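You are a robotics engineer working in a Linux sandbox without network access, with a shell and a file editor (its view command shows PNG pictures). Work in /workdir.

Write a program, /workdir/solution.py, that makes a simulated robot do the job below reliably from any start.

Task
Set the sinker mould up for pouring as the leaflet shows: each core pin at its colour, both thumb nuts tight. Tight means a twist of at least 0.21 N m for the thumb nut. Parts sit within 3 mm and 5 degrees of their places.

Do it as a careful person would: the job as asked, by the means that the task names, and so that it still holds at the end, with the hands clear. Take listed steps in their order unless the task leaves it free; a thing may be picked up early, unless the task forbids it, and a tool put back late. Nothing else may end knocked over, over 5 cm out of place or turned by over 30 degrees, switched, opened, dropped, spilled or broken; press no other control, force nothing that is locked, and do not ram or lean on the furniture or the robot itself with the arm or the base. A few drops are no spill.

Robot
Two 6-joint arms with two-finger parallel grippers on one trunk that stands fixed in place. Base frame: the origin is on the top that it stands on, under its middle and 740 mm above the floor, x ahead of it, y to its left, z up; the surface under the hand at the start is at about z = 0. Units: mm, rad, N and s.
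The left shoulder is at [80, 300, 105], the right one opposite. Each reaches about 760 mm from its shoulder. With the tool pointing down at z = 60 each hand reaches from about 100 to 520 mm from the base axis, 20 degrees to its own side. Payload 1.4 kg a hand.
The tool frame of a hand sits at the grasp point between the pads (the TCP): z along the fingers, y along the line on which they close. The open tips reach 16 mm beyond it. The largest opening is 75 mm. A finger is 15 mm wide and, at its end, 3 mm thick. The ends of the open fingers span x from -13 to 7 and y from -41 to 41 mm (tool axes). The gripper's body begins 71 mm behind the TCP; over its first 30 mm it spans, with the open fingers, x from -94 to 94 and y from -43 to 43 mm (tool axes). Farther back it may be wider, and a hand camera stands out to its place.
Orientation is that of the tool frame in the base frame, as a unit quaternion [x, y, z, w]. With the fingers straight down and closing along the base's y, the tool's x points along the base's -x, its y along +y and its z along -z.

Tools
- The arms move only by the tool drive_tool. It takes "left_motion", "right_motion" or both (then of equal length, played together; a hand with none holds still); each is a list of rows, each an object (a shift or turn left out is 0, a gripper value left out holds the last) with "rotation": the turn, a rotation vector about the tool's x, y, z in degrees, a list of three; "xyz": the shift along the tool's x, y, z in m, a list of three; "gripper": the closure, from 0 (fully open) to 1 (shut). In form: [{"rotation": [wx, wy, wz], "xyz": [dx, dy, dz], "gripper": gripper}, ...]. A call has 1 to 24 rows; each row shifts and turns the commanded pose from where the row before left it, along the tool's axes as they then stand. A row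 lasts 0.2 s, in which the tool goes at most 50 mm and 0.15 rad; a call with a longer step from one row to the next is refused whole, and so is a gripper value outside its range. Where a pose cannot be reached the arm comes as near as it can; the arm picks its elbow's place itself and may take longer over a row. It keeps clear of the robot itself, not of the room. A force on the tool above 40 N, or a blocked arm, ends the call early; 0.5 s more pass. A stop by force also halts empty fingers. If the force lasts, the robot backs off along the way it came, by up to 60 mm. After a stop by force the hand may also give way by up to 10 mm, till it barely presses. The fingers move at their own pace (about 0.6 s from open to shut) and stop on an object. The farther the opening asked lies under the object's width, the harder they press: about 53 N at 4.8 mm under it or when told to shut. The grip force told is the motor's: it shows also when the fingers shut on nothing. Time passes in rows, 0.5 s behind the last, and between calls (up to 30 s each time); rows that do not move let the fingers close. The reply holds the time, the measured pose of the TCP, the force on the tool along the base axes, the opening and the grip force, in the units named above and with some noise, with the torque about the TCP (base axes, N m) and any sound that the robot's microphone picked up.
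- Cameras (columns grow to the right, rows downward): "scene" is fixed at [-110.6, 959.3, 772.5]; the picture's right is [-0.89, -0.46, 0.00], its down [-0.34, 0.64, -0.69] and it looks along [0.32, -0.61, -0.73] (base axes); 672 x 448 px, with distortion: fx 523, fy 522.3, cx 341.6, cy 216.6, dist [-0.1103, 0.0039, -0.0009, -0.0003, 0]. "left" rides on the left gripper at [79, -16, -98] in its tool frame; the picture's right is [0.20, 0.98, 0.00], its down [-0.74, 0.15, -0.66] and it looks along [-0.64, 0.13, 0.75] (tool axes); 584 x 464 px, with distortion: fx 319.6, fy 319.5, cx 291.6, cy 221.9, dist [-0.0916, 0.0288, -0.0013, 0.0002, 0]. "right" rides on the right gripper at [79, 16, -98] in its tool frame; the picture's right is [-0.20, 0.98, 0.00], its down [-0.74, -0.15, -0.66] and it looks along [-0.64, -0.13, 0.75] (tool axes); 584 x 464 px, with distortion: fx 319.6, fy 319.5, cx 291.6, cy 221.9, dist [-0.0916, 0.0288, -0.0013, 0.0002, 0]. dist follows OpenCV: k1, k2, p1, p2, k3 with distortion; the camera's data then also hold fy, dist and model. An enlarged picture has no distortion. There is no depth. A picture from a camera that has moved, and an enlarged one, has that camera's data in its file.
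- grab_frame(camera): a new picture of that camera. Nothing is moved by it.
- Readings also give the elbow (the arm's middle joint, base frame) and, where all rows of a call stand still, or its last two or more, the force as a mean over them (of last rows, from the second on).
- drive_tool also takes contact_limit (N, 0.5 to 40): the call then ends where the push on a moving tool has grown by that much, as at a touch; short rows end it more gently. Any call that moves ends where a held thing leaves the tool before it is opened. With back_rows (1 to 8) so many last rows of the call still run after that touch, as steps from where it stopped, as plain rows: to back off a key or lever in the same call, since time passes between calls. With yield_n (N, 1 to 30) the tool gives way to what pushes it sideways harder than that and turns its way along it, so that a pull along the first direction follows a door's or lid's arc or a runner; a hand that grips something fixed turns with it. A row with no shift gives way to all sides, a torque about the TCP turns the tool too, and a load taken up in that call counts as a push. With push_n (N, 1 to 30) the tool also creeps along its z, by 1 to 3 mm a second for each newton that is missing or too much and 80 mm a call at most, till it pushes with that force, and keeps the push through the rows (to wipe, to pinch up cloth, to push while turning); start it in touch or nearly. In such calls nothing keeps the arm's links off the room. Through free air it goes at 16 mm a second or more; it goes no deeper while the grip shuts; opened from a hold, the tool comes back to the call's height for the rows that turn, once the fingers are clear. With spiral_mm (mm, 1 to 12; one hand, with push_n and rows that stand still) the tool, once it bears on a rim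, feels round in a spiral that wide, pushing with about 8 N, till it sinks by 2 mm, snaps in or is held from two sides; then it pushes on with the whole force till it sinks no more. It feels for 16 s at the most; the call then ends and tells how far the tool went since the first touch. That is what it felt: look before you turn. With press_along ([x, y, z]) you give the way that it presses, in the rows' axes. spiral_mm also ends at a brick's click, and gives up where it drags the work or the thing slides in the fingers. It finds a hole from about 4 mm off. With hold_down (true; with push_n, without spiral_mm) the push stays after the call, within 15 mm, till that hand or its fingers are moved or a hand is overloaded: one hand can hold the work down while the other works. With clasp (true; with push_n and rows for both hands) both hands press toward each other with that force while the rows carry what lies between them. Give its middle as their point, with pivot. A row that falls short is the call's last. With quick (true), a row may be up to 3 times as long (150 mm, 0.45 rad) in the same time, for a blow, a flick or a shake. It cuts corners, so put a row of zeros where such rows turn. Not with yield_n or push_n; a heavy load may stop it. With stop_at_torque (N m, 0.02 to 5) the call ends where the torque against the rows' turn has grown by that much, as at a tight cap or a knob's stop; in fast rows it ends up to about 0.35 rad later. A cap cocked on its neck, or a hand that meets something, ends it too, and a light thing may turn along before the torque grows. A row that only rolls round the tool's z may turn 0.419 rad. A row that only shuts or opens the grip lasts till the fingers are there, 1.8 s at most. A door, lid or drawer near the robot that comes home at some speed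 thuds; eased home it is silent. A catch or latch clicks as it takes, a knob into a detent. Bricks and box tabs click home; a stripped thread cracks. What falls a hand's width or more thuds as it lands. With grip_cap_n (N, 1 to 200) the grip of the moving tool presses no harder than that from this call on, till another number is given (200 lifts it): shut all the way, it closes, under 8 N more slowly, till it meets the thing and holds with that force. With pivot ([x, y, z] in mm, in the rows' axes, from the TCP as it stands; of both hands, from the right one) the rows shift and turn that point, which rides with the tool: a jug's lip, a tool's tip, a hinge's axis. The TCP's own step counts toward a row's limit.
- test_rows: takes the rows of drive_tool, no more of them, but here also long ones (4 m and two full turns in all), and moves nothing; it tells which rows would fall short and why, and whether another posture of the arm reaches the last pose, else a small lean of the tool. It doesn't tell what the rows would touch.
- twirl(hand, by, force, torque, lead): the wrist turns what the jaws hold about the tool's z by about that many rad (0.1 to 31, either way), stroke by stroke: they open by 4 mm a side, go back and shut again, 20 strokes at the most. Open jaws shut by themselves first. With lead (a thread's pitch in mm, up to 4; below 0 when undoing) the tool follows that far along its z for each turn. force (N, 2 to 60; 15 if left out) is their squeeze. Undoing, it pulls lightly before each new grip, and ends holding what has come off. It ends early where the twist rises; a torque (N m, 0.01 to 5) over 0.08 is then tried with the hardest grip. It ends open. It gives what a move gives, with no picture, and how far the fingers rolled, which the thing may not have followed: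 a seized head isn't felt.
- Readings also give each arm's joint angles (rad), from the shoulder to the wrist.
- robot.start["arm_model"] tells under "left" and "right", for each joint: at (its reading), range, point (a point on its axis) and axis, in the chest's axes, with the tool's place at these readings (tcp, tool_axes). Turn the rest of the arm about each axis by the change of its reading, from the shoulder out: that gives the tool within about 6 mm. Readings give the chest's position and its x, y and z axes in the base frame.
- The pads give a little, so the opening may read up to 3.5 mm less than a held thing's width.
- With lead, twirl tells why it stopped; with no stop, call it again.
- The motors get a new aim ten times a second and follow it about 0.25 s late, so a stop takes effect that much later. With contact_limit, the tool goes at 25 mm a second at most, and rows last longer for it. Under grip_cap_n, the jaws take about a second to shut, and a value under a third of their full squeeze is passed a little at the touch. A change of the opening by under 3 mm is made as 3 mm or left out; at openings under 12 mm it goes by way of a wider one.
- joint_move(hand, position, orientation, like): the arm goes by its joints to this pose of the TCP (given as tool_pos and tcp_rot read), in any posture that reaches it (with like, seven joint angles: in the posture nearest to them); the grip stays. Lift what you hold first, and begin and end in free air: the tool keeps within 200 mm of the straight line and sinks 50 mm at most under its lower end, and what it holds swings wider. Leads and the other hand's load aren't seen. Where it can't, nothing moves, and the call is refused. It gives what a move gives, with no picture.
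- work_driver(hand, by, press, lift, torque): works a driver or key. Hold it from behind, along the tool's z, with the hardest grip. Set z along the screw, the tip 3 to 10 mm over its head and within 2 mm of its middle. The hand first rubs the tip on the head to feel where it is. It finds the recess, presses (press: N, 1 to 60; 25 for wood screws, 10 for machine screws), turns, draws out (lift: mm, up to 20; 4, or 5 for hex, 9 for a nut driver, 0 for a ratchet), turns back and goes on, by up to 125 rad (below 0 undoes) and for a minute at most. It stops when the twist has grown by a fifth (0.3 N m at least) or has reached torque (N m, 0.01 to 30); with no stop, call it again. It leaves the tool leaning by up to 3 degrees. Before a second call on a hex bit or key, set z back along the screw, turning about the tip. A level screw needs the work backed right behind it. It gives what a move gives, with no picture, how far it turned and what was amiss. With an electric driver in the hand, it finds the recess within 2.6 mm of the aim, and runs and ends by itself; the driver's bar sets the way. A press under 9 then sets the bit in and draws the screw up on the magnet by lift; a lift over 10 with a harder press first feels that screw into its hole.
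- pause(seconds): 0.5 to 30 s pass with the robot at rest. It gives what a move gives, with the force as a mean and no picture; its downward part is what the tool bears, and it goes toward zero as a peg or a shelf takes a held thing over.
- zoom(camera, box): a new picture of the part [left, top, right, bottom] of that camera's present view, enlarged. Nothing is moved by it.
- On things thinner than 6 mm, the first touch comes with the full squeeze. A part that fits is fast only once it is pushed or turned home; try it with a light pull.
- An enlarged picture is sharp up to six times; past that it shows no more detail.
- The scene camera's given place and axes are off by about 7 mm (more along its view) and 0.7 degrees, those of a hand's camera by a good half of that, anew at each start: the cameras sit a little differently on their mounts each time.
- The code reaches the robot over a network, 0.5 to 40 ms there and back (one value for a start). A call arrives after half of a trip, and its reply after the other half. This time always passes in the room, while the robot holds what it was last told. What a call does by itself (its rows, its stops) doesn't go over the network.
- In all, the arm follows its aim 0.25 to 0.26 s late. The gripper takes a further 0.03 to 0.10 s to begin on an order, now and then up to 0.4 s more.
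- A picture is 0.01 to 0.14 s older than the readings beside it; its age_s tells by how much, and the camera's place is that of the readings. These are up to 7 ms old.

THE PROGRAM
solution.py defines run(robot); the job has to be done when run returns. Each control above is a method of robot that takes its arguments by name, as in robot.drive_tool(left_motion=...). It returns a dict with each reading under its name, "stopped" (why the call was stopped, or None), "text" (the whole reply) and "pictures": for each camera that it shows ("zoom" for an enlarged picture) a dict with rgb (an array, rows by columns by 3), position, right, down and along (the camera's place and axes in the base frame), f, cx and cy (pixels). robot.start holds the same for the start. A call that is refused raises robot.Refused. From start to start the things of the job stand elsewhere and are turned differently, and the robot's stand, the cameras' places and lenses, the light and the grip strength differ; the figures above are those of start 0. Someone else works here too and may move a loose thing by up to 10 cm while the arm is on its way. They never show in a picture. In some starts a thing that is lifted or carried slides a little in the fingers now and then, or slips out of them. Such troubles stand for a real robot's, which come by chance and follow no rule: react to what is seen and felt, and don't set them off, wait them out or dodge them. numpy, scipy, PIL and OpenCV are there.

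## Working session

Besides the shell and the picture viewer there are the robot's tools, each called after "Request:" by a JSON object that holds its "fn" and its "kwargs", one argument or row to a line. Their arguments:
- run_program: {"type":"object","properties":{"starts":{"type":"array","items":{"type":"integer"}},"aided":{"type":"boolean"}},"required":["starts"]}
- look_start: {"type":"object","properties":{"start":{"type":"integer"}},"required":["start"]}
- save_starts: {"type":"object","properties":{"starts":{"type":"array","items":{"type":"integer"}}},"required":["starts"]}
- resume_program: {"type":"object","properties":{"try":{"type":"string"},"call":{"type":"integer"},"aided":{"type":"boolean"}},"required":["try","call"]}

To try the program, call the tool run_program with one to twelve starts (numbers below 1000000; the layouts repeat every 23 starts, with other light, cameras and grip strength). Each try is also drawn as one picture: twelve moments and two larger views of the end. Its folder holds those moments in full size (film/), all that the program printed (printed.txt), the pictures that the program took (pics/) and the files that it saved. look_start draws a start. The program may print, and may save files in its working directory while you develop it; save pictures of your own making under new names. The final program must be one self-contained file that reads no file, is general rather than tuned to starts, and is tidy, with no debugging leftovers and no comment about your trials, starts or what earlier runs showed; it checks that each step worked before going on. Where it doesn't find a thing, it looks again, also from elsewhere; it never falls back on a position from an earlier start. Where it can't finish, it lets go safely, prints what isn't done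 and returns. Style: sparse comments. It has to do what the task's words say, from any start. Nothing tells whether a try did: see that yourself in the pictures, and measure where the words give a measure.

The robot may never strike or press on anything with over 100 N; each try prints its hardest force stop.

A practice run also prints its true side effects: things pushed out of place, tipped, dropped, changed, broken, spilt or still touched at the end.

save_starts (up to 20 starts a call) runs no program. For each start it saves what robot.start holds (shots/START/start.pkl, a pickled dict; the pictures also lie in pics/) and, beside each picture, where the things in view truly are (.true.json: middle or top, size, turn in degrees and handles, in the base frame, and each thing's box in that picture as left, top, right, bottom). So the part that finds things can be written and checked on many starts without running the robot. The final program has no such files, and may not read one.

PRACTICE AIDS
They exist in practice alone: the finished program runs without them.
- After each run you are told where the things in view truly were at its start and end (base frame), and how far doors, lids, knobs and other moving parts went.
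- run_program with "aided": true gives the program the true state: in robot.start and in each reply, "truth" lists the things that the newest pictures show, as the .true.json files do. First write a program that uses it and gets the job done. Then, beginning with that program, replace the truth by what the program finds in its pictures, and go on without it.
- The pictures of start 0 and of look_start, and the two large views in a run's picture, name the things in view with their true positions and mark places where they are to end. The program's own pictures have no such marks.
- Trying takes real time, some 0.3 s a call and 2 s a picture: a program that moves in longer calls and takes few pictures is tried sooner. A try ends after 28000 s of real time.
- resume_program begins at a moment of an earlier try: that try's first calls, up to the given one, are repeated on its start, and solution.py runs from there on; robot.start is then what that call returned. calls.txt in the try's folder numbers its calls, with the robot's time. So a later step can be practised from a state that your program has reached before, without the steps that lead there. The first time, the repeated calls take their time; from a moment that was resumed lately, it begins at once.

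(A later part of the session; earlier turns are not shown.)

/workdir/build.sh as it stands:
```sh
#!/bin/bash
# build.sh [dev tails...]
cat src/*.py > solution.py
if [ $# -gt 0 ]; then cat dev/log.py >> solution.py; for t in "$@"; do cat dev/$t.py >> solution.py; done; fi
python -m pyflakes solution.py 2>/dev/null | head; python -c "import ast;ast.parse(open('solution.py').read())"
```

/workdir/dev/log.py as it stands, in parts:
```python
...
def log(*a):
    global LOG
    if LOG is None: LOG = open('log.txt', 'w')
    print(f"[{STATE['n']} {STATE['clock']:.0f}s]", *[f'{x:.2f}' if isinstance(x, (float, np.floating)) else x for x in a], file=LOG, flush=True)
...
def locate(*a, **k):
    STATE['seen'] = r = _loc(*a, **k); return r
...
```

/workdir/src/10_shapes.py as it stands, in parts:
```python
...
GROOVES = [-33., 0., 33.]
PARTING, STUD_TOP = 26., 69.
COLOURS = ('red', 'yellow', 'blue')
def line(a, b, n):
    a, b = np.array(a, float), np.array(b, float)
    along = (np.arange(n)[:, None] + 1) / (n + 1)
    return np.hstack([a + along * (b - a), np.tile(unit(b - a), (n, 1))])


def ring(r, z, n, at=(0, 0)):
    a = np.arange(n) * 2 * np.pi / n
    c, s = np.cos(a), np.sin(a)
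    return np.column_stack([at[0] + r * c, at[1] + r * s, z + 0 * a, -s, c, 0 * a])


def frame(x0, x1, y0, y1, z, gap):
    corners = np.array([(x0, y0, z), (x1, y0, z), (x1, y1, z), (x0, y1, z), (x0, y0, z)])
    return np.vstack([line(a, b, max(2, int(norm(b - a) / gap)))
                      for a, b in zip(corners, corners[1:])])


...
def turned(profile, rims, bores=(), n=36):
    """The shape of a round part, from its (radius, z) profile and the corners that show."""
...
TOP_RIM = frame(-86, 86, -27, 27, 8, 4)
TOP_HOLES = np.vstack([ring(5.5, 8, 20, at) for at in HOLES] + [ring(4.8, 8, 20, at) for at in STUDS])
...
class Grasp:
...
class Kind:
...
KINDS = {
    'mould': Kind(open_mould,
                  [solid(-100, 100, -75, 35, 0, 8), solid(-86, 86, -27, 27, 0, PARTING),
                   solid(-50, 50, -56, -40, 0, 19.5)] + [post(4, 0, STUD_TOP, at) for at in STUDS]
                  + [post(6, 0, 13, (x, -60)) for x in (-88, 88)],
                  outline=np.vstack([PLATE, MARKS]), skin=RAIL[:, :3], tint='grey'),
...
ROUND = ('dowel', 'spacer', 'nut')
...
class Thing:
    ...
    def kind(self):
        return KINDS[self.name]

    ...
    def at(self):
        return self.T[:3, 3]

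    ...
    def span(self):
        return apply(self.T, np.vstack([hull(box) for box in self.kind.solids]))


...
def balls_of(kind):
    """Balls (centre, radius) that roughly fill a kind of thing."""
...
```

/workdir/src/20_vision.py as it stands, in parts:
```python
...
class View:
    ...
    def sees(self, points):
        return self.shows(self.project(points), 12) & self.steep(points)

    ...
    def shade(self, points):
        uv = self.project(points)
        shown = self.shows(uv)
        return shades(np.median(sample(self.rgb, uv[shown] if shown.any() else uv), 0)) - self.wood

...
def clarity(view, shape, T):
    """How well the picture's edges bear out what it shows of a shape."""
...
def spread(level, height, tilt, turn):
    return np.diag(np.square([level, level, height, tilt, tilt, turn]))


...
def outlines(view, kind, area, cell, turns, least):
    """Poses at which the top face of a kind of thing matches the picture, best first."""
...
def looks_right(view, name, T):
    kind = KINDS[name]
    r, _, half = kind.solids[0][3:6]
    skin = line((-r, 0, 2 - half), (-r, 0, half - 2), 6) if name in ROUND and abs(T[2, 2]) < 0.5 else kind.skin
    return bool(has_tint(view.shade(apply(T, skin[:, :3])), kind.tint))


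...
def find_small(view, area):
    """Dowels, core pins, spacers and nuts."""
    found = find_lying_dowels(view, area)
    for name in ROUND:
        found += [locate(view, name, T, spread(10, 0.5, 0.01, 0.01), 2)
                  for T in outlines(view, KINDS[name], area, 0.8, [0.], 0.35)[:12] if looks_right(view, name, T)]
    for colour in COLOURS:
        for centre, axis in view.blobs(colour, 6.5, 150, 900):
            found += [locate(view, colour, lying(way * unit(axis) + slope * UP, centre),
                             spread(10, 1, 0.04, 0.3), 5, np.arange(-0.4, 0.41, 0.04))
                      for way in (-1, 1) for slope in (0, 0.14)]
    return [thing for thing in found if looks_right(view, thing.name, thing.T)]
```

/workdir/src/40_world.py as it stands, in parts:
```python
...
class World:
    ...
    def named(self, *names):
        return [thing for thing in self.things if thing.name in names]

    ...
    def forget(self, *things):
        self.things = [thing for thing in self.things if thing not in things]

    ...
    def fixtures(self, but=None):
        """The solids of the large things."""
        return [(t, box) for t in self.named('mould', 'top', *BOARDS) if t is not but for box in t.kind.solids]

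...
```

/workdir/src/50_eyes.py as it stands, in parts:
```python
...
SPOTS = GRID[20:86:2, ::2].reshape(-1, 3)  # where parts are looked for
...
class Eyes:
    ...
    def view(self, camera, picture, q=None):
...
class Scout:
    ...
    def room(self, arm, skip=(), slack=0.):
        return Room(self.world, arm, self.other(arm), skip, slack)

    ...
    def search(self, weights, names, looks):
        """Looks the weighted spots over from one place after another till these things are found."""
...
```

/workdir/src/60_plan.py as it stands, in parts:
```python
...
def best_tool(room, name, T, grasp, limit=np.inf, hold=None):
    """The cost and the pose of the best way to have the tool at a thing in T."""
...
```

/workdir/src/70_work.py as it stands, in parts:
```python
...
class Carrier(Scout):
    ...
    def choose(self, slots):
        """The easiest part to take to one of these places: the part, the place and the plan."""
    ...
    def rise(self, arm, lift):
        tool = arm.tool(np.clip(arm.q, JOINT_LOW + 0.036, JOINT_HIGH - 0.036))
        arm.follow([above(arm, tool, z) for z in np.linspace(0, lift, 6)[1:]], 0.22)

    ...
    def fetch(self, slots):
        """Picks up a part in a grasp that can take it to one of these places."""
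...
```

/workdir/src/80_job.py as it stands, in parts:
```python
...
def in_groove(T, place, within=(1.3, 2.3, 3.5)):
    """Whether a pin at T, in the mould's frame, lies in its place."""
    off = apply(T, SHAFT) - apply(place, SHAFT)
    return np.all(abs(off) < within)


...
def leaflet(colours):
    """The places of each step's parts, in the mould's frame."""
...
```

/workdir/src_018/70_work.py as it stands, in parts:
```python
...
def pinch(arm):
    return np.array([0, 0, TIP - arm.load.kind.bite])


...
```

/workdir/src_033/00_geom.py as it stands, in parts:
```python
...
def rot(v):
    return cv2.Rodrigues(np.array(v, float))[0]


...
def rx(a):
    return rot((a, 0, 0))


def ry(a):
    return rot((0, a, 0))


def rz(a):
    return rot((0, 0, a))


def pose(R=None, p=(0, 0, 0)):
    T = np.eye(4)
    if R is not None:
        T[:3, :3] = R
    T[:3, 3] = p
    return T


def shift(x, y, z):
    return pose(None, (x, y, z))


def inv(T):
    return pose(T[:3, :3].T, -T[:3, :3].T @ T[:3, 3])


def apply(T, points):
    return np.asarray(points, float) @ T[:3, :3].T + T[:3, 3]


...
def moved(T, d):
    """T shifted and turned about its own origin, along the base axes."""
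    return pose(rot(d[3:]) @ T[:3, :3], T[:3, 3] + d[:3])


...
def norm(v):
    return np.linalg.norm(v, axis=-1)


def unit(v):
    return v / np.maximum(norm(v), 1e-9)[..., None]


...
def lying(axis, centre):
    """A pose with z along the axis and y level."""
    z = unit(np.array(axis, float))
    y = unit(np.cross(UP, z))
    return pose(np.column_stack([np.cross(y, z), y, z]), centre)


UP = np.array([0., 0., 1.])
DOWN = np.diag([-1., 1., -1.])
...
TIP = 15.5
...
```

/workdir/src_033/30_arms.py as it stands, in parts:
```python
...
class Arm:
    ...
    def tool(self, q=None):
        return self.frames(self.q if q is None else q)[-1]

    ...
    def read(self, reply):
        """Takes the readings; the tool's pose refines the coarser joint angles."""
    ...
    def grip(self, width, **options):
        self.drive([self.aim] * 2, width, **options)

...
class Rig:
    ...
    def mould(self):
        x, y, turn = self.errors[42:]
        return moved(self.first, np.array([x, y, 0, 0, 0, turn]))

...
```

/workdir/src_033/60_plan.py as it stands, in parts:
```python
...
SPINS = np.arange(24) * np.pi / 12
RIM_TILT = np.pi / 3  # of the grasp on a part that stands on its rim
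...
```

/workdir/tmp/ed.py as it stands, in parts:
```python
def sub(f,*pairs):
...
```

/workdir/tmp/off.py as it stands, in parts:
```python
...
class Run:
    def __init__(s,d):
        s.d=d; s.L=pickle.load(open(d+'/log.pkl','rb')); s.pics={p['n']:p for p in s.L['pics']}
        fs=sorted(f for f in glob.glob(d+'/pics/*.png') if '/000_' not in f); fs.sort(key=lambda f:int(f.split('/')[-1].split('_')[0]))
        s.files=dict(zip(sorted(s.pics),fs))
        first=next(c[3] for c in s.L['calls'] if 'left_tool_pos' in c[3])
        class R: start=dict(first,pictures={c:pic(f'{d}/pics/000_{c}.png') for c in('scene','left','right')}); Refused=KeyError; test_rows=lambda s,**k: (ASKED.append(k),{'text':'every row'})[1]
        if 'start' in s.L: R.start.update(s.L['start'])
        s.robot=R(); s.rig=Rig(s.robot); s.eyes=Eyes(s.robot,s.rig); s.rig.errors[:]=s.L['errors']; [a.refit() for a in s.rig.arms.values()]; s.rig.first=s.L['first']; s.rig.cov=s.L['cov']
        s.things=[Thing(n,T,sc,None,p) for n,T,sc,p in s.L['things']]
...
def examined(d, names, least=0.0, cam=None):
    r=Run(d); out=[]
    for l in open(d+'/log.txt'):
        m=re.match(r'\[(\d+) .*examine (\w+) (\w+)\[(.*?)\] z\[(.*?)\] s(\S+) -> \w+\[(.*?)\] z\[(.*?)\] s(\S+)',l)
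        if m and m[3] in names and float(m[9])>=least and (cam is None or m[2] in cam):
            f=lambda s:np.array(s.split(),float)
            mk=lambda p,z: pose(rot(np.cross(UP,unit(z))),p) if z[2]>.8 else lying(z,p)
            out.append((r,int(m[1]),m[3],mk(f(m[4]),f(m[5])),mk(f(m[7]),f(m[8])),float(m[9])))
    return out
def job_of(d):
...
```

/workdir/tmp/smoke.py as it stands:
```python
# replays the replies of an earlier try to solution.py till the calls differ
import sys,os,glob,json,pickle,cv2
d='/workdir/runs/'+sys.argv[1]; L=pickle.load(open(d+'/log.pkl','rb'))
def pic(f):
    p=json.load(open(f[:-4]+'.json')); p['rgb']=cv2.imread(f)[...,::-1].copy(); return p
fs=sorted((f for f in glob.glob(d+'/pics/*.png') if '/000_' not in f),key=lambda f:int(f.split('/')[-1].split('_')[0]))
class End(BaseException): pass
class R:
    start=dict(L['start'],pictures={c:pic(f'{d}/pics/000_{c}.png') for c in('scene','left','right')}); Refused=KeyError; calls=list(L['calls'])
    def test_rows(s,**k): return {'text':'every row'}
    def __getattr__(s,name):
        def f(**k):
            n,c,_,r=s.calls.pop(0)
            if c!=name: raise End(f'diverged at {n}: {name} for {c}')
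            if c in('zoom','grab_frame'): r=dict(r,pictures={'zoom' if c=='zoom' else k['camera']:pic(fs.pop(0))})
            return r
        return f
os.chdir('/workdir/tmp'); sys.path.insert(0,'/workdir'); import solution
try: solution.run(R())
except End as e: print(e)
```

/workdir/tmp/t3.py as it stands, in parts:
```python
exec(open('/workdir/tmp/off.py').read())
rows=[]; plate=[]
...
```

```bash
cd /workdir && sed -n 1,215p src/30_arms.py; cat dev/log.py | cut -c1-200 | head -90
```

```text
# ---------------------------------------------------------------- arms

PLAY = np.radians([0.15, 0.35, 0.35, 0.25, 0.2, 0.2])  # by how much friction lets a joint trail
STIFFNESS = np.array([80e3, 80e3, 80e3, 10e3, 10e3, 10e3])


def twists(axes, origins, point):
    return np.hstack([np.cross(axes, point - origins), axes]).T


def freedoms(T, point):
    """How a point shifts and turns as the frame that carries it is nudged."""
    R = T[:3, :3]
    return np.hstack([np.vstack([R, 0 * R]), twists(R.T, T[:3, 3], point)])


def rows_between(A, B):
    d = between(A, B)
    return max(norm(d[:3]) / 49, norm(d[3:]) / 0.147)


def as_rows(poses):
    return [{'xyz': (S[:3, 3] / 1000).tolist(), 'rotation': np.degrees(rotvec(S[:3, :3])).tolist()}
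            for S in (inv(A) @ B for A, B in zip(poses, poses[1:]))]


def densified(path, step):
    legs = [np.linspace(a, b, int(abs(b - a).max() / step) + 2)[1:] for a, b in zip(path, path[1:])]
    return np.vstack([path[0], *legs])


class Arm:
    """An arm, with the errors of its joint readings, of its foot and of its camera's mount."""

    def __init__(self, robot, name):
        self.robot, self.name, self.side = robot, name, SIDES[name]
        self.foot = shift(60, 300 * self.side, 0)
        self.error = np.zeros(18)
        self.home = np.delete(robot.start[f'{name}_joint angles'], 2)
        self.refit()
        self.read(robot.start)
        told = inv(self.nominal(self.q)) @ camera_pose(robot.start['pictures'][name])
        self.mount = pose(told[:3, :3], (78.56, -16.3 * self.side, -97.8))
        self.aim, self.sag = self.q, np.zeros(6)
        self.drift = np.inf  # rows since the commanded pose was last set outright
        self.load = self.hold = self.grasp = self.origin = None

    def refit(self):
        """Places the foot, taking the readings of the TCP's position to be right in the home posture."""
        told, true = (links(self.side, self.home + error)[-1][:3, 3] for error in (0, self.error[:6]))
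        self.base = self.foot @ nudge(self.error[6:12]) @ shift(*told - true)

    def nominal(self, q):
        return self.foot @ links(self.side, q)[-1]

    def frames(self, q):
        return self.base @ np.array(links(self.side, q + self.error[:6]))

    def tool(self, q=None):
        return self.frames(self.q if q is None else q)[-1]

    def guarded(self, q):
        shoulder, upper_arm = self.foot @ links(self.side, q)[:2]
        return np.vstack(list(map(carry, (np.eye(4), self.foot, shoulder, upper_arm), GUARDED)))

    def camera(self, q=None):
        return self.tool(q) @ self.mount @ nudge(self.error[12:])

    def jacobian(self, q, point):
        F = self.frames(q)[:6]
        signs = np.array([-self.side, 1, 1, 1, -self.side, -self.side])[:, None]
        return twists(signs * F[range(6), :3, (2, 1, 1, 1, 0, 2)], F[:, :3, 3], point)

    def joints(self, T):
        q = solve_joints(self.side, inv(self.base) @ T)
        if q is not None:
            q = q - self.error[:6]
            if np.all(q > JOINT_LOW + 0.035) and np.all(q < JOINT_HIGH - 0.035):
                return q
        return None

    def read(self, reply):
        """Takes the readings; the tool's pose refines the coarser joint angles."""
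        def get(key):
            return np.array(reply[f'{self.name}_{key}'], float)
        q = np.delete(get('joint angles'), 2)
        told = pose(Rotation.from_quat(get('tcp_rot')).as_matrix(), get('tool_pos'))
        J = self.jacobian(q, self.tool(q)[:3, 3])
        weighted = J.T * np.repeat([1e-4, 1], 3)
        self.q = q + np.linalg.solve(weighted @ J + np.eye(6), weighted @ between(self.nominal(q), told))
        self.width, self.twist = float(get('gripper_width')), get('ft_torque')[2]

    def call(self, control, **options):
        """Runs a control that may leave the commanded pose anywhere near the measured one."""
        try:
            reply = getattr(self.robot, control)(**options)
        except self.robot.Refused as refusal:
            raise Trouble(str(refusal)) from refusal
        self.read(reply)
        self.aim, self.drift = self.q, np.inf
        if reply['stopped']:
            raise Trouble(reply['stopped'])

    def lead(self, q, press=0.):
        """How far the aim has to lie from q to bear the load and press down with that force."""
        T = self.tool(q) @ self.hold if self.load else self.tool(q)
        lift = (self.load.kind.weight if self.load else 0) - press
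        return self.sag + lift * self.jacobian(q, T[:3, 3])[2] / STIFFNESS

    def jump(self, q):
        """Goes by the joints, which sets the commanded pose outright."""
        self.sag = np.zeros(6)
        aim = np.clip(q + self.lead(q), JOINT_LOW + 0.01, JOINT_HIGH - 0.01)
        T = self.nominal(aim)
        self.call('joint_move', hand=self.name, position=T[:3, 3].tolist(), like=np.insert(aim, 2, 0).tolist(),
                  orientation=Rotation.from_matrix(T[:3, :3]).as_quat().tolist())
        self.aim, self.drift = aim, 0

    def regain(self):
        """Takes the arm up again where a stop has left it."""
        self.call('pause', seconds=1.)
        self.jump(self.q)

    def verdict(self, rows):
        try:
            return self.robot.test_rows(**{self.name + '_motion': rows})['text']
        except self.robot.Refused as refusal:
            return str(refusal)

    def drive(self, aims, width=None, **options):
        aims = np.clip(aims, JOINT_LOW, JOINT_HIGH)
        poses = [self.nominal(self.aim)]
        for a, b in zip([self.aim, *aims], aims):
            n = int(rows_between(poses[-1], self.nominal(b)) * 1.05) + 1
            poses += [self.nominal(q) for q in np.linspace(a, b, n + 1)[1:]]
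        rows = as_rows(poses)
        if width is not None:
            rows[0]['gripper'] = float(np.clip(1 - width / OPEN, 0, 1))
        drift = self.drift + len(rows)
        for i in range(0, len(rows), 24):
            if len(rows) > 3 and 'would meet' in self.verdict(rows[i:i + 24]):
                raise Trouble('the arm would meet the robot')
            self.call('drive_tool', **{self.name + '_motion': rows[i:i + 24]}, **options)
        self.aim, self.drift = aims[-1], drift

    def grip(self, width, **options):
        self.drive([self.aim] * 2, width, **options)

    def eased(self, path, pace, press=0.):
        """Aims that ease along a path of joint angles, each joint led by its friction."""
        dense = densified([self.q, *path], 0.03)
        tools = [self.nominal(q) for q in dense]
        way = np.cumsum([0] + [rows_between(A, B) + 1e-6 for A, B in zip(tools, tools[1:])])
        n = int(way[-1] / pace) + 3
        steps = np.minimum(np.minimum(np.arange(n), np.arange(n)[::-1]) + 1, 3)
        marks = np.cumsum([0, *steps]) / steps.sum() * way[-1]
        stations = np.column_stack([np.interp(marks, way, angles) for angles in dense.T])
        aims, ahead = [], np.zeros(6)
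        for last, q in zip(stations, stations[1:]):
            ahead = np.clip(ahead + 2 * (q - last), -PLAY, PLAY)
            aims.append(q + ahead + self.lead(q, press))
        return aims

    def rocked(self, q, point, size, press=0.):
        """Aims that rock the hand about a point, less and less, to shake the joints' friction off."""
        J = self.jacobian(q, apply(self.tool(q), point))
        axis = size * self.frames(q)[0][:3, :3] @ (0.8, 1, 0.3)
        swing = np.clip(np.linalg.lstsq(J, np.r_[0, 0, 0, axis], rcond=None)[0], -2 * size, 2 * size)
        return [q + self.lead(q, press) + swing * (-1) ** i * share
                for i, share in enumerate(np.r_[np.linspace(1, 0.1, 11), 0])]

    def follow(self, path, pace, width=None, press=0., **options):
        aims = self.eased(path, pace, press)
        self.drive(aims + aims[-1:] * 2, width, **options)

    def line_to(self, T):
        start = self.tool()
        d = between(start, T)
        path = [self.joints(moved(start, d * s)) for s in np.linspace(0, 1, int(norm(d[:3]) / 12) + 2)[1:]]
        if path[-1] is None:
            raise Trouble('out of reach')
        return [q for q in path if q is not None]

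    def glide(self, T, point, pace=0.2, rock=0.025, press=0.):
        """Goes straight to T; gives by how much that point of the hand misses its place."""
        path = self.line_to(T)
        self.drive(self.eased(path, pace) + self.rocked(path[-1], point, rock, press))
        return apply(self.tool(), point) - apply(T, point)

    def press(self, T, point, force):
        """Presses straight down towards T with that force and eases off; gives the miss."""
        q = self.line_to(T)[-1]
        ramp = [q + self.lead(q, share * force) for share in np.linspace(0, 1, 6)]
        self.drive(ramp + self.rocked(q, point, 0.015, force) + ramp[::-1])
        return apply(self.tool(), point) - apply(T, point)

    def wring(self, start, turn):
        """Aims that far clockwise of the upright pose start, with no push aside; gives how far it has got."""
        got = -between(start, self.tool())[5]
        q = self.line_to(start @ pose(rz(got)))[-1]
        self.drive([q + self.sag - (turn - got) * STIFFNESS[5] / STIFFNESS * self.jacobian(q, start[:3, 3])[5]] * 3)
        return got

    def relax(self):
        self.drive([self.q + self.sag] * 2)

    def settle(self, T, point, within):
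        """Glides to T in free air, and learns how far the joints rest from their aim."""
        sag = self.sag
        for most in (8, 4, 4):
            miss = self.glide(T, point)
            if miss[2] > most:
                self.sag = sag
                raise Trouble('something holds the hand up')
            self.sag = np.clip(self.sag + 0.75 * (self.joints(T) - self.q), -0.03, 0.03)


# ================================================================ development only
import pickle, time, traceback, functools
np.set_printoptions(precision=2, suppress=True, linewidth=200)
LOG = None; T0 = time.time(); CALLS = []; PICS = []; TRUTH = {}; STATE = {'clock': 0, 'n': 0}
def log(*a):
    global LOG
    if LOG is None: LOG = open('log.txt', 'w')
    print(f"[{STATE['n']} {STATE['clock']:.0f}s]", *[f'{x:.2f}' if isinstance(x, (float, np.floating)) else x for x in a], file=LOG, flush=True)
class Rec:
    def __init__(s, robot): s.r = robot; s.start = robot.start; s.Refused = robot.Refused
    def __getattr__(s, name):
        def f(**k):
            STATE['n'] += 1
            if name == 'test_rows':
                r = s.r.test_rows(**k)
                if 'every row' not in r['text'] and (len(list(k.values())[0]) > 1 or 'no clear' in r['text']): log('barred?' if len(list(k.values())[0]) == 1 else 'TEST_ROWS', r['text'][:200])
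                return r
            try: r = getattr(s.r, name)(**k)
            except s.Refused as e:
                log('REFUSED', name, str(e)[:300]); raise
            STATE['clock'] = r.get('clock', STATE['clock']); STATE['last'] = r
            odd = [l for l in r.get('text', '').split('\n') if 'sound' in l.lower() or 'heard' in l.lower()]
            if odd: log('SOUND', odd)
            if r.get('stopped'): log('STOPPED', name, r['stopped'])
            CALLS.append((STATE['n'], name, k, {a: b for a, b in r.items() if a != 'pictures'}))
            return r
        return f
_take = Eyes.view
def take(self, camera, picture, q=None):
    v = _take(self, camera, picture, q); v.n = STATE['n']
    if picture is self.lenses[camera]: return v
    PICS.append(dict(n=v.n, camera=camera, T=v.T.copy(), wood=v.wood, q={a.name: a.q.copy() for a in self.rig.arms.values()},
                     width={a.name: a.width for a in self.rig.arms.values()}, errors=self.rig.errors.copy()))
    return v
Eyes.view = take
def extra(job): pass
def show(t):
    return 'None' if t is None else f"{t.name}{t.at.round(1)} z{t.T[:3,2].round(2)} s{t.score:.2f}"
def after(cls, name, fn):
    old = getattr(cls, name)
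    def new(self, *a, **k):
        try: r = old(self, *a, **k)
        except Trouble as e:
            log('TROUBLE in', name, e); raise
        except Exception:
            log('CRASH', traceback.format_exc()); raise
        fn(self, r, *a, **k); return r
    setattr(cls, name, new)
after(Scout, 'see_mould', lambda s, r, v, *a: log('see_mould', v.camera, *(('None',) if r is None else (r.score, between(s.mould.T, r.T) * np.repeat([1, 57.3], 3)))))
after(Scout, 'go', lambda s, r, arm, q, *a, **k: log('go', arm.name, arm.tool()[:3, 3].round(), arm.q, 'err', between(arm.tool(q), arm.tool())[:3].round(1)))
def dump(job):
    h = np.clip(job.world.height, 0, 300) / 300 * 255
    im = cv2.resize(cv2.applyColorMap(h.astype(np.uint8), cv2.COLORMAP_TURBO), None, fx=4, fy=4, interpolation=cv2.INTER_NEAREST)
    for t in job.world.things:
        for b in t.kind.solids:
            P = (apply(t.T, hull(b))[:, :2] - GRID[0, 0, :2] + 5) * .4
            cv2.polylines(im, [cv2.convexHull(P[:, ::-1].astype(np.int32))], True, (255, 255, 255), 1)
    cv2.imwrite('map.png', im[::-1, ::-1])
    pickle.dump(dict(calls=CALLS, pics=PICS, things=[(t.name, t.T, t.score, t.placed) for t in job.world.things], height=job.world.height, bare=job.world.bare,
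                     start={k: v for k, v in job.robot.start.items() if k != 'pictures'}, errors=job.rig.errors, cov=job.rig.cov, first=job.rig.first, sightings=job.rig.sightings), open('log.pkl', 'wb
    log('real', time.time() - T0, 'cpu', time.process_time())
DEG = np.repeat([1, 57.3], 3)
after(Scout, 'examine', lambda s, r, c, g, reach: log('examine', c, show(g), '->', show(r)))
after(Carrier, 'choose', lambda s, r, slots: log('plan', show(r[0]), r[1].at, r[2].room.arm.name, r[2].cost, 'slack', r[2].room.slack, 'grasp', np.array([r[2].grasp.along, np.degrees(r[2].grasp.tilt),
after(Carrier, 'see_load', lambda s, r, arm, *a, **k: log('load', r.score, 'w', arm.width, arm.hold[:3, 3], arm.hold[:3, 2].round(3).tolist()))
after(Arm, 'glide', lambda s, r, T, *a, **k: log('  glide z', T[2, 3], 'miss', r, a[1:], k.get('press', ''), 'F', STATE['last'][s.name + '_wrist_force']))
after(Arm, 'press', lambda s, r, T, p, f: log('  press z', T[2, 3], 'miss', r, f, 'F', STATE['last'][s.name + '_wrist_force']))
after(Job, 'survey', lambda s, r: [log('have', show(t)) for t in s.world.things])
after(Job, 'read_marks', lambda s, r: log('marks', r))
def before(cls, name, fn):
    old = getattr(cls, name)
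    def new(self, *a, **k):
        fn(self, *a, **k); return old(self, *a, **k)
    setattr(cls, name, new)
_loc = locate
def locate(*a, **k):
    STATE['seen'] = r = _loc(*a, **k); return r
_mh = Job.mould_here
def mh(s, arm):
    STATE['mould'] = r = _mh(s, arm); return r
Job.mould_here = mh
_sp = Job.see_placed
def sp(s, arm, thing, slot):
    try: return _sp(s, arm, thing, slot)
    finally: log('placed', slot.name, STATE['seen'].score, between(slot.T, inv(STATE['mould']) @ STATE['seen'].T) * DEG)
Job.see_placed = sp
before(Job, 'install', lambda s, slots: log('=====', [t.name for t in slots]))
after(Job, 'install', lambda s, r, slots: log('DONE'))
```

```bash
cd /workdir && cat tmp/ed.py && cat > tmp/e.py <<'E'
from ed import sub
sub('10',
"TOP_FACE = np.vstack([TOP_RIM, TOP_HOLES] + [ring(7., 8, 14, (x, 0)) for x in GROOVES])\n",
"""FUNNELS = np.vstack([ring(7., 8, 14, (x, 0)) for x in GROOVES])
CHANNELS = np.vstack([line((x + side * half, 13 * end, 8), (x + side * half, 26 * end, 8), 5)
                      for x, half in zip(GROOVES, (1.25, 1.6, 1.9)) for side, end in product((-1, 1), repeat=2)])
TOP_FACE = np.vstack([TOP_RIM, TOP_HOLES, FUNNELS])
TOP_UNDERSIDE = np.vstack([TOP_RIM, TOP_HOLES, CHANNELS])
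TOP_EDGE = frame(-86, 86, -8, 8, 27, 4)
""",
"dowel_head = turned(",
'''def edge_on(eye):
    return abs(eye[2]) < 35


def top_half(face, underside):
    """The shape of the top half, from what shows on its two sides."""
    def shape(eye):
        if edge_on(eye):
            return TOP_EDGE[:, (0, 2, 1, 3, 5, 4)] * (1, np.sign(eye[1]), 1, 1, 1, 1)
        return face if eye[2] > 0 else underside * (1, 1, -1, 1, 1, 1)
    return shape


dowel_head = turned(''',
"    turn: float = 0.\n", "    turn: float = 0.\n    roll: float = 0.\n",
"pose(DOWN @ ry(self.tilt) @ rz(self.turn), self.pinch)", "pose(DOWN @ ry(self.tilt) @ rz(self.turn) @ rx(self.roll), self.pinch)",
"Kind(lambda eye: TOP_FACE, [solid", "Kind(top_half(TOP_FACE, TOP_UNDERSIDE), [solid",
"tell=lambda eye: TOP_HOLES,", "tell=top_half(TOP_HOLES, TOP_HOLES),",
"BOARDS = (", "TOP_ON_EDGE = replace(KINDS['top'], outline=TOP_EDGE, rest=27)\nBOARDS = (",
)
sub('20',
("def find_leaning_top", "def pitched"),
'''def find_fallen_top(view, area):
    """The best match for a top half that leans on something or stands on its edge; or None."""
    def matches(kind):
        return outlines(view, kind, area, 3., np.arange(0, np.pi, 0.05), 0.1)[:5]

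    slants = [ry(pitch) for pitch in (0, -0.17, 0.17, -0.35, 0.35)] + [rx(-0.35), rx(0.35)]
    guesses = [T @ pose(R) for z in (18, 30, 45) for T in matches(replace(KINDS['top'], rest=z)) for R in slants]
    guesses += [T @ pose(rx(np.pi / 2)) for T in matches(TOP_ON_EDGE)]
    found = [locate(view, 'top', T @ pose(rz(turn)), spread(20, 15, 0.15, 0.1), 25, np.arange(-0.1, 0.11, 0.04))
             for T in guesses if looks_right(view, 'top', T) for turn in (0, np.pi)]
    found = [top for top in found if top.score > 0.7 and abs(unit(view.eye - top.at) @ top.T[:3, 2]) > 0.35]
    return max(found, key=lambda thing: thing.score, default=None)


def faced(view, T):
    """The pose of a top half, turned over if the picture shows its other side."""
    eye = apply(inv(T), view.eye)
    if edge_on(eye):
        return T
    face, underside = (T, T @ pose(DOWN))[::1 if eye[2] > 0 else -1]
    funnels, channels = (clarity(view, top_half(FUNNELS, CHANNELS), side) for side in (face, underside))
    return underside if channels > max(0.3, 0.6 * funnels) else face


''')
sub('40', "for t, box in self.fixtures(thing)]", "for t, box in self.fixtures(thing) if t.upright]")
sub('50',
"            poses, tilt = [guess.T, guess.T @ pose(rz(np.pi))], 0.08\n",
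"            poses = [guess.T] + [guess.T @ pose(rz(np.pi))] * (not edge_on(apply(inv(guess.T), view.eye)))\n            tilt = 0.08\n",
"        seen.score *= looks_right(view, name, seen.T)\n",
"        elif name == 'top':\n            seen.T = faced(view, seen.T)\n        seen.score *= looks_right(view, name, seen.T)\n",
"not any(t.placed or t.score > 0.7 for t in self.world.named('top')):\n            if found := find_leaning_top(",
"not any(t.placed or t.score > 0.78 for t in self.world.named('top')):\n            if found := find_fallen_top(",
)
sub('60',
"RIM_TILT = np.pi / 3  # of the grasp on a part that stands on its rim\n",
"RIM_TILT = np.pi / 3  # of the grasp on a part that stands on its rim\nEND_TILT = -0.6       # of the grasp in which the top half can stand on its end\n",
"def grasps(name, cramped):",
'''def rescue_grasps(cramped):
    """Grasps on a top half that has fallen: from each of its four sides, and off its middle."""
    sides = [Grasp(width, (0, 0, TIP + beyond), roll=roll, aside=True)
             for roll, (width, beyond) in zip(SPINS[::6], 2 * [(54, 1), (16, 17)])]
    return ([replace(side, tilt=END_TILT) for side in sides] + [replace(side, toll=9) for side in sides[1:]]
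            + [replace(side, pinch=(x, 0, TIP), roll=side.roll + roll, toll=3 * side.roll)
               for side in sides[::2] for x in (-21, -10, 0, 10, 21) for roll in (-0.12, 0, 0.12) if cramped])


def grasps(name, cramped):''',
"    if name == 'top':\n        ways += [replace(way, turn=np.pi) for way in ways]\n",
"    if name == 'top':\n        ways += rescue_grasps(cramped)\n        ways += [replace(way, turn=np.pi) for way in ways]\n",
"        return best_tool(room, self.thing.name, T, grasp, limit)\n",
"        if self.thing.name == 'top' and T[2, 2] < 0.5 and not grasp.aside:\n            return np.inf, None\n        return best_tool(room, self.thing.name, T, grasp, limit)\n",
"        for stop in free_places(picks[0].room, self.thing, self.thing.upright, self.halfway) if picks else ():\n",
"        stance = resting(self.thing.kind, self.thing.upright)\n        for stop in free_places(picks[0].room, self.thing, stance, self.halfway) if picks else ():\n",
"def free_places(room, thing, upright, near):\n",
'''def resting(kind, upright):
    return shift(0, 0, kind.rest) if upright else lying((1, 0, 0), UP * kind.grasp.width / 2)


def righting(grasp):
    """How a top half in that grasp is put down on its way to lying face up, and the next grasp."""
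    top = KINDS['top']
    if abs(grasp.roll) < 1:
        return resting(top, True), top.grasp
    if grasp.tilt:
        return pose(ry(-np.pi / 2) @ rz(grasp.turn), 86 * UP), replace(top.grasp, tilt=END_TILT, turn=grasp.turn)
    roll = np.pi / 2 * round(grasp.roll / (np.pi / 2))
    return (pose(rx(roll), UP * (70 - grasp.width) / 2),
            Grasp(grasp.width, (0, 0, grasp.pinch[2]), tilt=END_TILT, roll=roll))


def free_places(room, thing, stance, near):
''',
"    world, kind = room.world, thing.kind\n", "    world = room.world\n",
("    balls = balls_of(kind)\n", "        yield from (T for T in places"),
'''    balls, spins = balls_of(thing.kind), SPINS[::24 if thing.name in ROUND and stance[2, 2] > 0.8 else 2]
    for spot in spots[np.argsort(norm(spots - near))][:200]:
        places = [pose(rz(spin), spot) @ stance for spin in spins]
''')
sub('70',
"        R = rot(np.cross(R[:, 1], (0, np.sign(R[1, 1]), 0))) @ R\n",
"        across = R[:, abs(R[1]).argmax()]\n        R = rot(np.cross(across, (0, np.sign(across[1]), 0))) @ R\n",
"""            for place in free_places(room, thing, upright, tcp):
                again = best_tool(room, thing.name, place, regrasp, 6)[0]
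                for tip, spin in tips if again < 6 else ():
""",
"""            for place in free_places(room, thing, stance, tcp):
                again = best_tool(room, thing.name, place, regrasp, 12 if regrasp.tilt == END_TILT else 6)[0]
                for tip, spin in tips if again < np.inf else ():
""",
"""        upright, regrasp, tips = thing.upright, thing.kind.grasp, [(0, 0)]
        if thing.name in ROUND and arm.grasp.aside:
            upright = abs(arm.grasp.tilt) < np.pi / 2
            regrasp = replace(regrasp, tilt=0 if upright else RIM_TILT)
""",
"""        stance, regrasp, tips = resting(thing.kind, thing.upright), thing.kind.grasp, [(0, 0)]
        if thing.name == 'top':
            stance, regrasp = righting(arm.grasp)
        elif thing.name in ROUND and arm.grasp.aside:
            upright = abs(arm.grasp.tilt) < np.pi / 2
            stance, regrasp = resting(thing.kind, upright), replace(regrasp, tilt=0 if upright else RIM_TILT)
""",
"        arm.grip(max(13, arm.grasp.width + play))\n        self.rise(arm, 45)\n",
"        arm.grip(max(13, arm.grasp.width + play))\n        self.rise(arm, max(45, thing.span[:, 2].max() + 30 - arm.tool()[2, 3]))\n",
)
sub('80',
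"        return in_groove(T, slot.T)\n    return excess",
"        return in_groove(T, slot.T)\n    if slot.name == 'top' and T[2, 2] < 0:\n        return False\n    return excess",
"        T = inv(mould) @ seen.T\n        least = 0.62",
"        if slot.name in COLOURS:\n            seen.score *= looks_right(view, slot.name, seen.T)\n        elif slot.name == 'top':\n            seen.T = faced(view, seen.T)\n        T = inv(mould) @ seen.T\n        least = 0.62",
"self.fetch([Thing('top', inv(self.mould.T) @ top.T)])", "self.fetch([Thing('top', shift(0, 0, STUD_TOP + 20))])",
)
E
cd tmp && python e.py && cd ..; sed -n 90,130p dev/log.py | cut -c1-220; grep -n "'choose'" dev/log.py
```

```text
def sub(f,*pairs):
    import glob
    f=glob.glob('/workdir/src/'+f+'*')[0] if f[0].isdigit() else '/workdir/'+f
    s=open(f).read()
    for a,b in zip(pairs[::2],pairs[1::2]):
        if isinstance(a,tuple):
            assert s.count(a[0])==1,(f,a,s.count(a[0])); i=s.index(a[0]); j=s.index(a[1],i+1) if a[1] else len(s); s=s[:i]+b+s[j:]
        else:
            assert s.count(a)==1,(f,a,s.count(a)); s=s.replace(a,b)
    open(f,'w').write(s)
after(Job, 'install', lambda s, r, slots: log('DONE'))
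for m in ('insert', 'tighten', 'push_home', 'put_aside'): after(Job, m, lambda *a: None)
before(Job, 'free_hands', lambda s: log('MISHAP free_hands'))
before(Job, 'lose', lambda s, t: log('LOSE', show(t)))
before(Job, 'look_for', lambda s, n: log('LOOK_FOR', n))
before(Job, 'lay_down', lambda s, arm, p: log('LAY', arm.load.name, p[:3, 3], p[:3, 2]))
before(Job, 'push_home', lambda s, arm, t, f: log('PUSH_HOME', f))
after(Job, 'turner', lambda s, r, *a: log('turner', r.name))
before(Job, 'calibrate', lambda s, arm: log('CALIBRATE', arm.name))
after(Job, 'stroke', lambda s, r, arm, arc: log('stroke', r, len(arc), 'q6', arc[0][5], arm.q[5], arc[-1][5], 'off', arm.tool()[:3, 3] - arm.tool(arc[0])[:3, 3]))
after(Arm, 'wring', lambda s, r, *a: log('  wr', s.twist, np.degrees(heading(s.tool()[:, 0])), STATE['last'][s.name + '_wrist_force'], np.degrees(s.aim - s.q)[5]))
after(Job, 'wring', lambda s, r, *a: log('wring', r))
def run(robot):
    job = Job(Rec(robot))
    try: job.work(); extra(job)
    except Exception: log(traceback.format_exc()); print('CRASH')
    dump(job)
66:after(Carrier, 'choose', lambda s, r, slots: log('plan', show(r[0]), r[1].at, r[2].room.arm.name, r[2].cost, 'slack', r[2].room.slack, 'grasp', np.array([r[2].grasp.along, np.degrees(r[2].grasp.tilt), r[2].grasp.play, r[2].grasp.aside]), 'z', r[2].pick[:3, 2], 'q', r[2].room.arm.joints(r[2].pick), 'stop', None if r[2].stop is None else r[2].stop[:2, 3]))
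```

```bash
cd /workdir && sed -i "s/r\[2\].grasp.play, r\[2\].grasp.aside\]/r[2].grasp.play, r[2].grasp.aside, np.degrees(r[2].grasp.roll), r[2].grasp.pinch[0]]/" dev/log.py && cat > tmp/t.py <<'E'
exec(open('/workdir/tmp/off.py').read())
import os
bad=0;tot=0;tops=[]
for d in sorted(glob.glob('/workdir/runs/034_*'))+sorted(glob.glob('/workdir/runs/032_*'))+sorted(glob.glob('/workdir/runs/02[78]_*')):
    if not os.path.exists(d+'/log.pkl'): continue
    r=Run(d); M=next(t for t in r.things if t.name=='mould').T
    txt=open(d+'/log.txt').read(); cols=eval(re.search(r'marks (\[.*\])',txt)[1]); st=leaflet(cols)
    for m in re.finditer(r'\[(\d+) \d+s\] placed (red|yellow|blue|top) (\S+) \[(.*?)\]',txt):
        n,name,sc=int(m[1]),m[2],float(m[3])
        if sc<.45: continue
        slot=next(s for s in st['core pins']+st['top half'] if s.name==name)
        v=r.view(n); T=M@moved(slot.T,np.array(m[4].split(),float)/np.repeat([1,57.3],3))
        if name=='top':
            T=locate(v,'top',T,spread(2,2,.01,.01),4).T
            f,c=(clarity(v,top_half(FUNNELS,CHANNELS),s) for s in (T,T@pose(DOWN))); tops.append('%s %.2f/%.2f%s'%(d[14:].replace('_start','_'),f,c,'' if faced(v,T)[2,2]>0 else ' UNDER'))
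        else:
            tot+=1
            if not looks_right(v,name,T): bad+=1; print(d[14:],n,name,sc,v.shade(apply(T,KINDS[name].skin)))
print(bad,tot); print(' | '.join(tops))
E
timeout 550 python tmp/t.py
```

```text
034_start119 472 red 0.47 [-0.27  0.56 -0.45]
034_start119 519 red 0.56 [-0.25  0.55 -0.4 ]
034_start119 570 red 0.52 [-0.25  0.55 -0.32]
034_start120 449 red 0.48 [-0.27  0.57 -0.15]
034_start120 457 red 0.46 [-0.22  0.49 -0.08]
034_start120 464 red 0.52 [-0.26  0.57 -0.31]
6 370
034_113 0.73/0.13 | 034_116 0.31/0.43 UNDER | 034_119 0.73/0.12 | 034_120 0.50/0.20 | 034_148 0.34/0.79 UNDER | 034_148 0.32/0.45 UNDER | 034_150 0.36/0.73 UNDER | 034_153 0.28/0.44 UNDER | 034_153 0.34/0.74 UNDER | 034_153 0.35/0.73 UNDER | 034_153 0.35/0.73 UNDER | 034_153 0.34/0.74 UNDER | 034_153 0.37/0.71 UNDER | 032_112 0.56/0.24 | 032_114 0.74/0.13 | 032_115 0.61/0.26 | 032_116 0.60/0.24 | 032_117 0.41/0.18 | 032_118 0.76/0.14 | 032_119 0.61/0.22 | 032_120 0.50/0.20 | 032_121 0.59/0.22 | 032_122 0.60/0.20 | 032_131 0.79/0.11 | 032_135 0.38/0.19 | 027_60 0.69/0.13 | 027_67 0.76/0.13 | 027_69 0.48/0.19 | 027_70 0.61/0.18 | 027_71 0.57/0.23 | 027_72 0.74/0.14 | 027_73 0.56/0.23 | 027_74 0.62/0.22 | 027_75 0.48/0.12 | 027_76 0.47/0.18 | 027_77 0.73/0.11 | 027_78 0.55/0.20 | 028_79 0.47/0.18 | 028_80 0.62/0.21 | 028_81 0.46/0.17 | 028_82 0.75/0.11 | 028_83 0.50/0.15 | 028_84 0.52/0.23 | 028_85 0.79/0.10 | 028_86 0.54/0.15 | 028_87 0.56/0.22 | 028_88 0.77/0.12 | 028_89 0.56/0.23 | 028_91 0.73/0.14
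```

```bash
cd /workdir && cat > tmp/t2.py <<'E'
exec(open('/workdir/tmp/off.py').read())
r=Run('/workdir/runs/034_start156'); M=next(t for t in r.things if t.name=='mould')
k=0
for n in sorted(r.pics):
    if n>362 and 'zoom' not in r.files[n]:
        v=r.view(n)
        if not v.sees(M.at[None]).all(): continue
        t0=time.time(); f=find_fallen_top(v,SPOTS[norm(SPOTS-M.at)<200]); print(n,v.camera,f and (f.at,f.T[:3,2],f.T[:3,0],round(f.score,2)),round(time.time()-t0,1),flush=True); k+=1
        if k>7: break
def plan(j,T):
    j.world.forget(*j.world.named('top')); t=Thing('top',T,.85); j.world.things.append(t); j.lose=lambda t:None; t0=time.time()
    try:
        _,_,p=j.choose(j.steps['top half']); print('  ',p.room.arm.name,round(p.cost,1),p.room.slack,p.grasp,round(time.time()-t0,1))
    except Trouble as e: print('  ',e,round(time.time()-t0,1))
for s in (114,122):
    j=job_of(f'/workdir/runs/034_start{s}'); t=j.world.named('top')[0]; print(s,(inv(j.mould.T)@t.T)[:3,3])
    plan(j,t.T); plan(j,t.T@pose(DOWN))
j=job_of('/workdir/runs/034_start116')
for T in (shift(0,48,27)@pose(rx(np.pi/2)),shift(0,90,27)@pose(rx(-np.pi/2)),shift(0,90,8)@pose(DOWN)): plan(j,j.mould.T@T)
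E
timeout 570 python tmp/t2.py
```

```text
370 left None 14.1
392 scene (array([319.12, 349.53,  33.31]), array([0.26, 0.  , 0.97]), array([ 0.91,  0.34, -0.24]), np.float64(0.87)) 8.1
398 left (array([321.02, 348.87,  31.81]), array([ 0.26, -0.  ,  0.97]), array([ 0.91,  0.33, -0.24]), np.float64(0.72)) 21.2
400 left (array([321.02, 348.85,  31.85]), array([ 0.26, -0.  ,  0.97]), array([ 0.91,  0.33, -0.24]), np.float64(0.72)) 21.1
402 left (array([320.99, 348.89,  31.72]), array([ 0.25, -0.  ,  0.97]), array([ 0.91,  0.33, -0.24]), np.float64(0.72)) 20.5
406 left (array([320.32, 347.44,  31.51]), array([0.26, 0.01, 0.97]), array([ 0.91,  0.34, -0.24]), np.float64(0.75)) 16.1
408 left (array([320.01, 348.46,  31.48]), array([0.26, 0.  , 0.97]), array([ 0.91,  0.34, -0.24]), np.float64(0.75)) 18.4
410 left (array([319.84, 348.82,  31.54]), array([0.26, 0.  , 0.97]), array([ 0.91,  0.34, -0.24]), np.float64(0.75)) 17.5
114 [-3.55 69.26  8.  ]
   left 11.1 1 Grasp(width=54, pinch=(0, 0, 16.5), along=0.0, tilt=np.float64(-0.3490658503988659), turn=0.0, roll=0.0, play=8, toll=2.0, aside=False) 0.9
   left 26.3 1 Grasp(width=54, pinch=(-10, 0, 15.5), along=0.0, tilt=0.0, turn=3.141592653589793, roll=np.float64(3.021592653589793), play=8, toll=np.float64(11.42477796076938), aside=True) 0.7
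122 [-10.49  54.42  20.5 ]
   left 3.4 0 Grasp(width=54, pinch=(0, 0, 16.5), along=0.0, tilt=np.float64(0.0), turn=3.141592653589793, roll=0.0, play=18.0, toll=0.0, aside=False) 0.2
   left 24.0 0 Grasp(width=54, pinch=(0, 0, 16.5), along=0.0, tilt=0.0, turn=3.141592653589793, roll=np.float64(3.141592653589793), play=18.0, toll=9, aside=True) 0.6
   left 15.2 0 Grasp(width=16, pinch=(0, 0, 32.5), along=0.0, tilt=-0.6, turn=0.0, roll=np.float64(1.5707963267948966), play=18.0, toll=0.0, aside=True) 0.5
   left 15.2 0 Grasp(width=16, pinch=(0, 0, 32.5), along=0.0, tilt=-0.6, turn=0.0, roll=np.float64(4.71238898038469), play=18.0, toll=0.0, aside=True) 0.3
   left 17.3 0 Grasp(width=54, pinch=(0, 0, 16.5), along=0.0, tilt=-0.6, turn=3.141592653589793, roll=np.float64(3.141592653589793), play=18.0, toll=0.0, aside=True) 0.6
```

```bash
cd /workdir && ./build.sh droptop && python tmp/smoke.py 034_start116 2>&1 | tail -3
```

```text
diverged at 570: drive_tool for grab_frame
```

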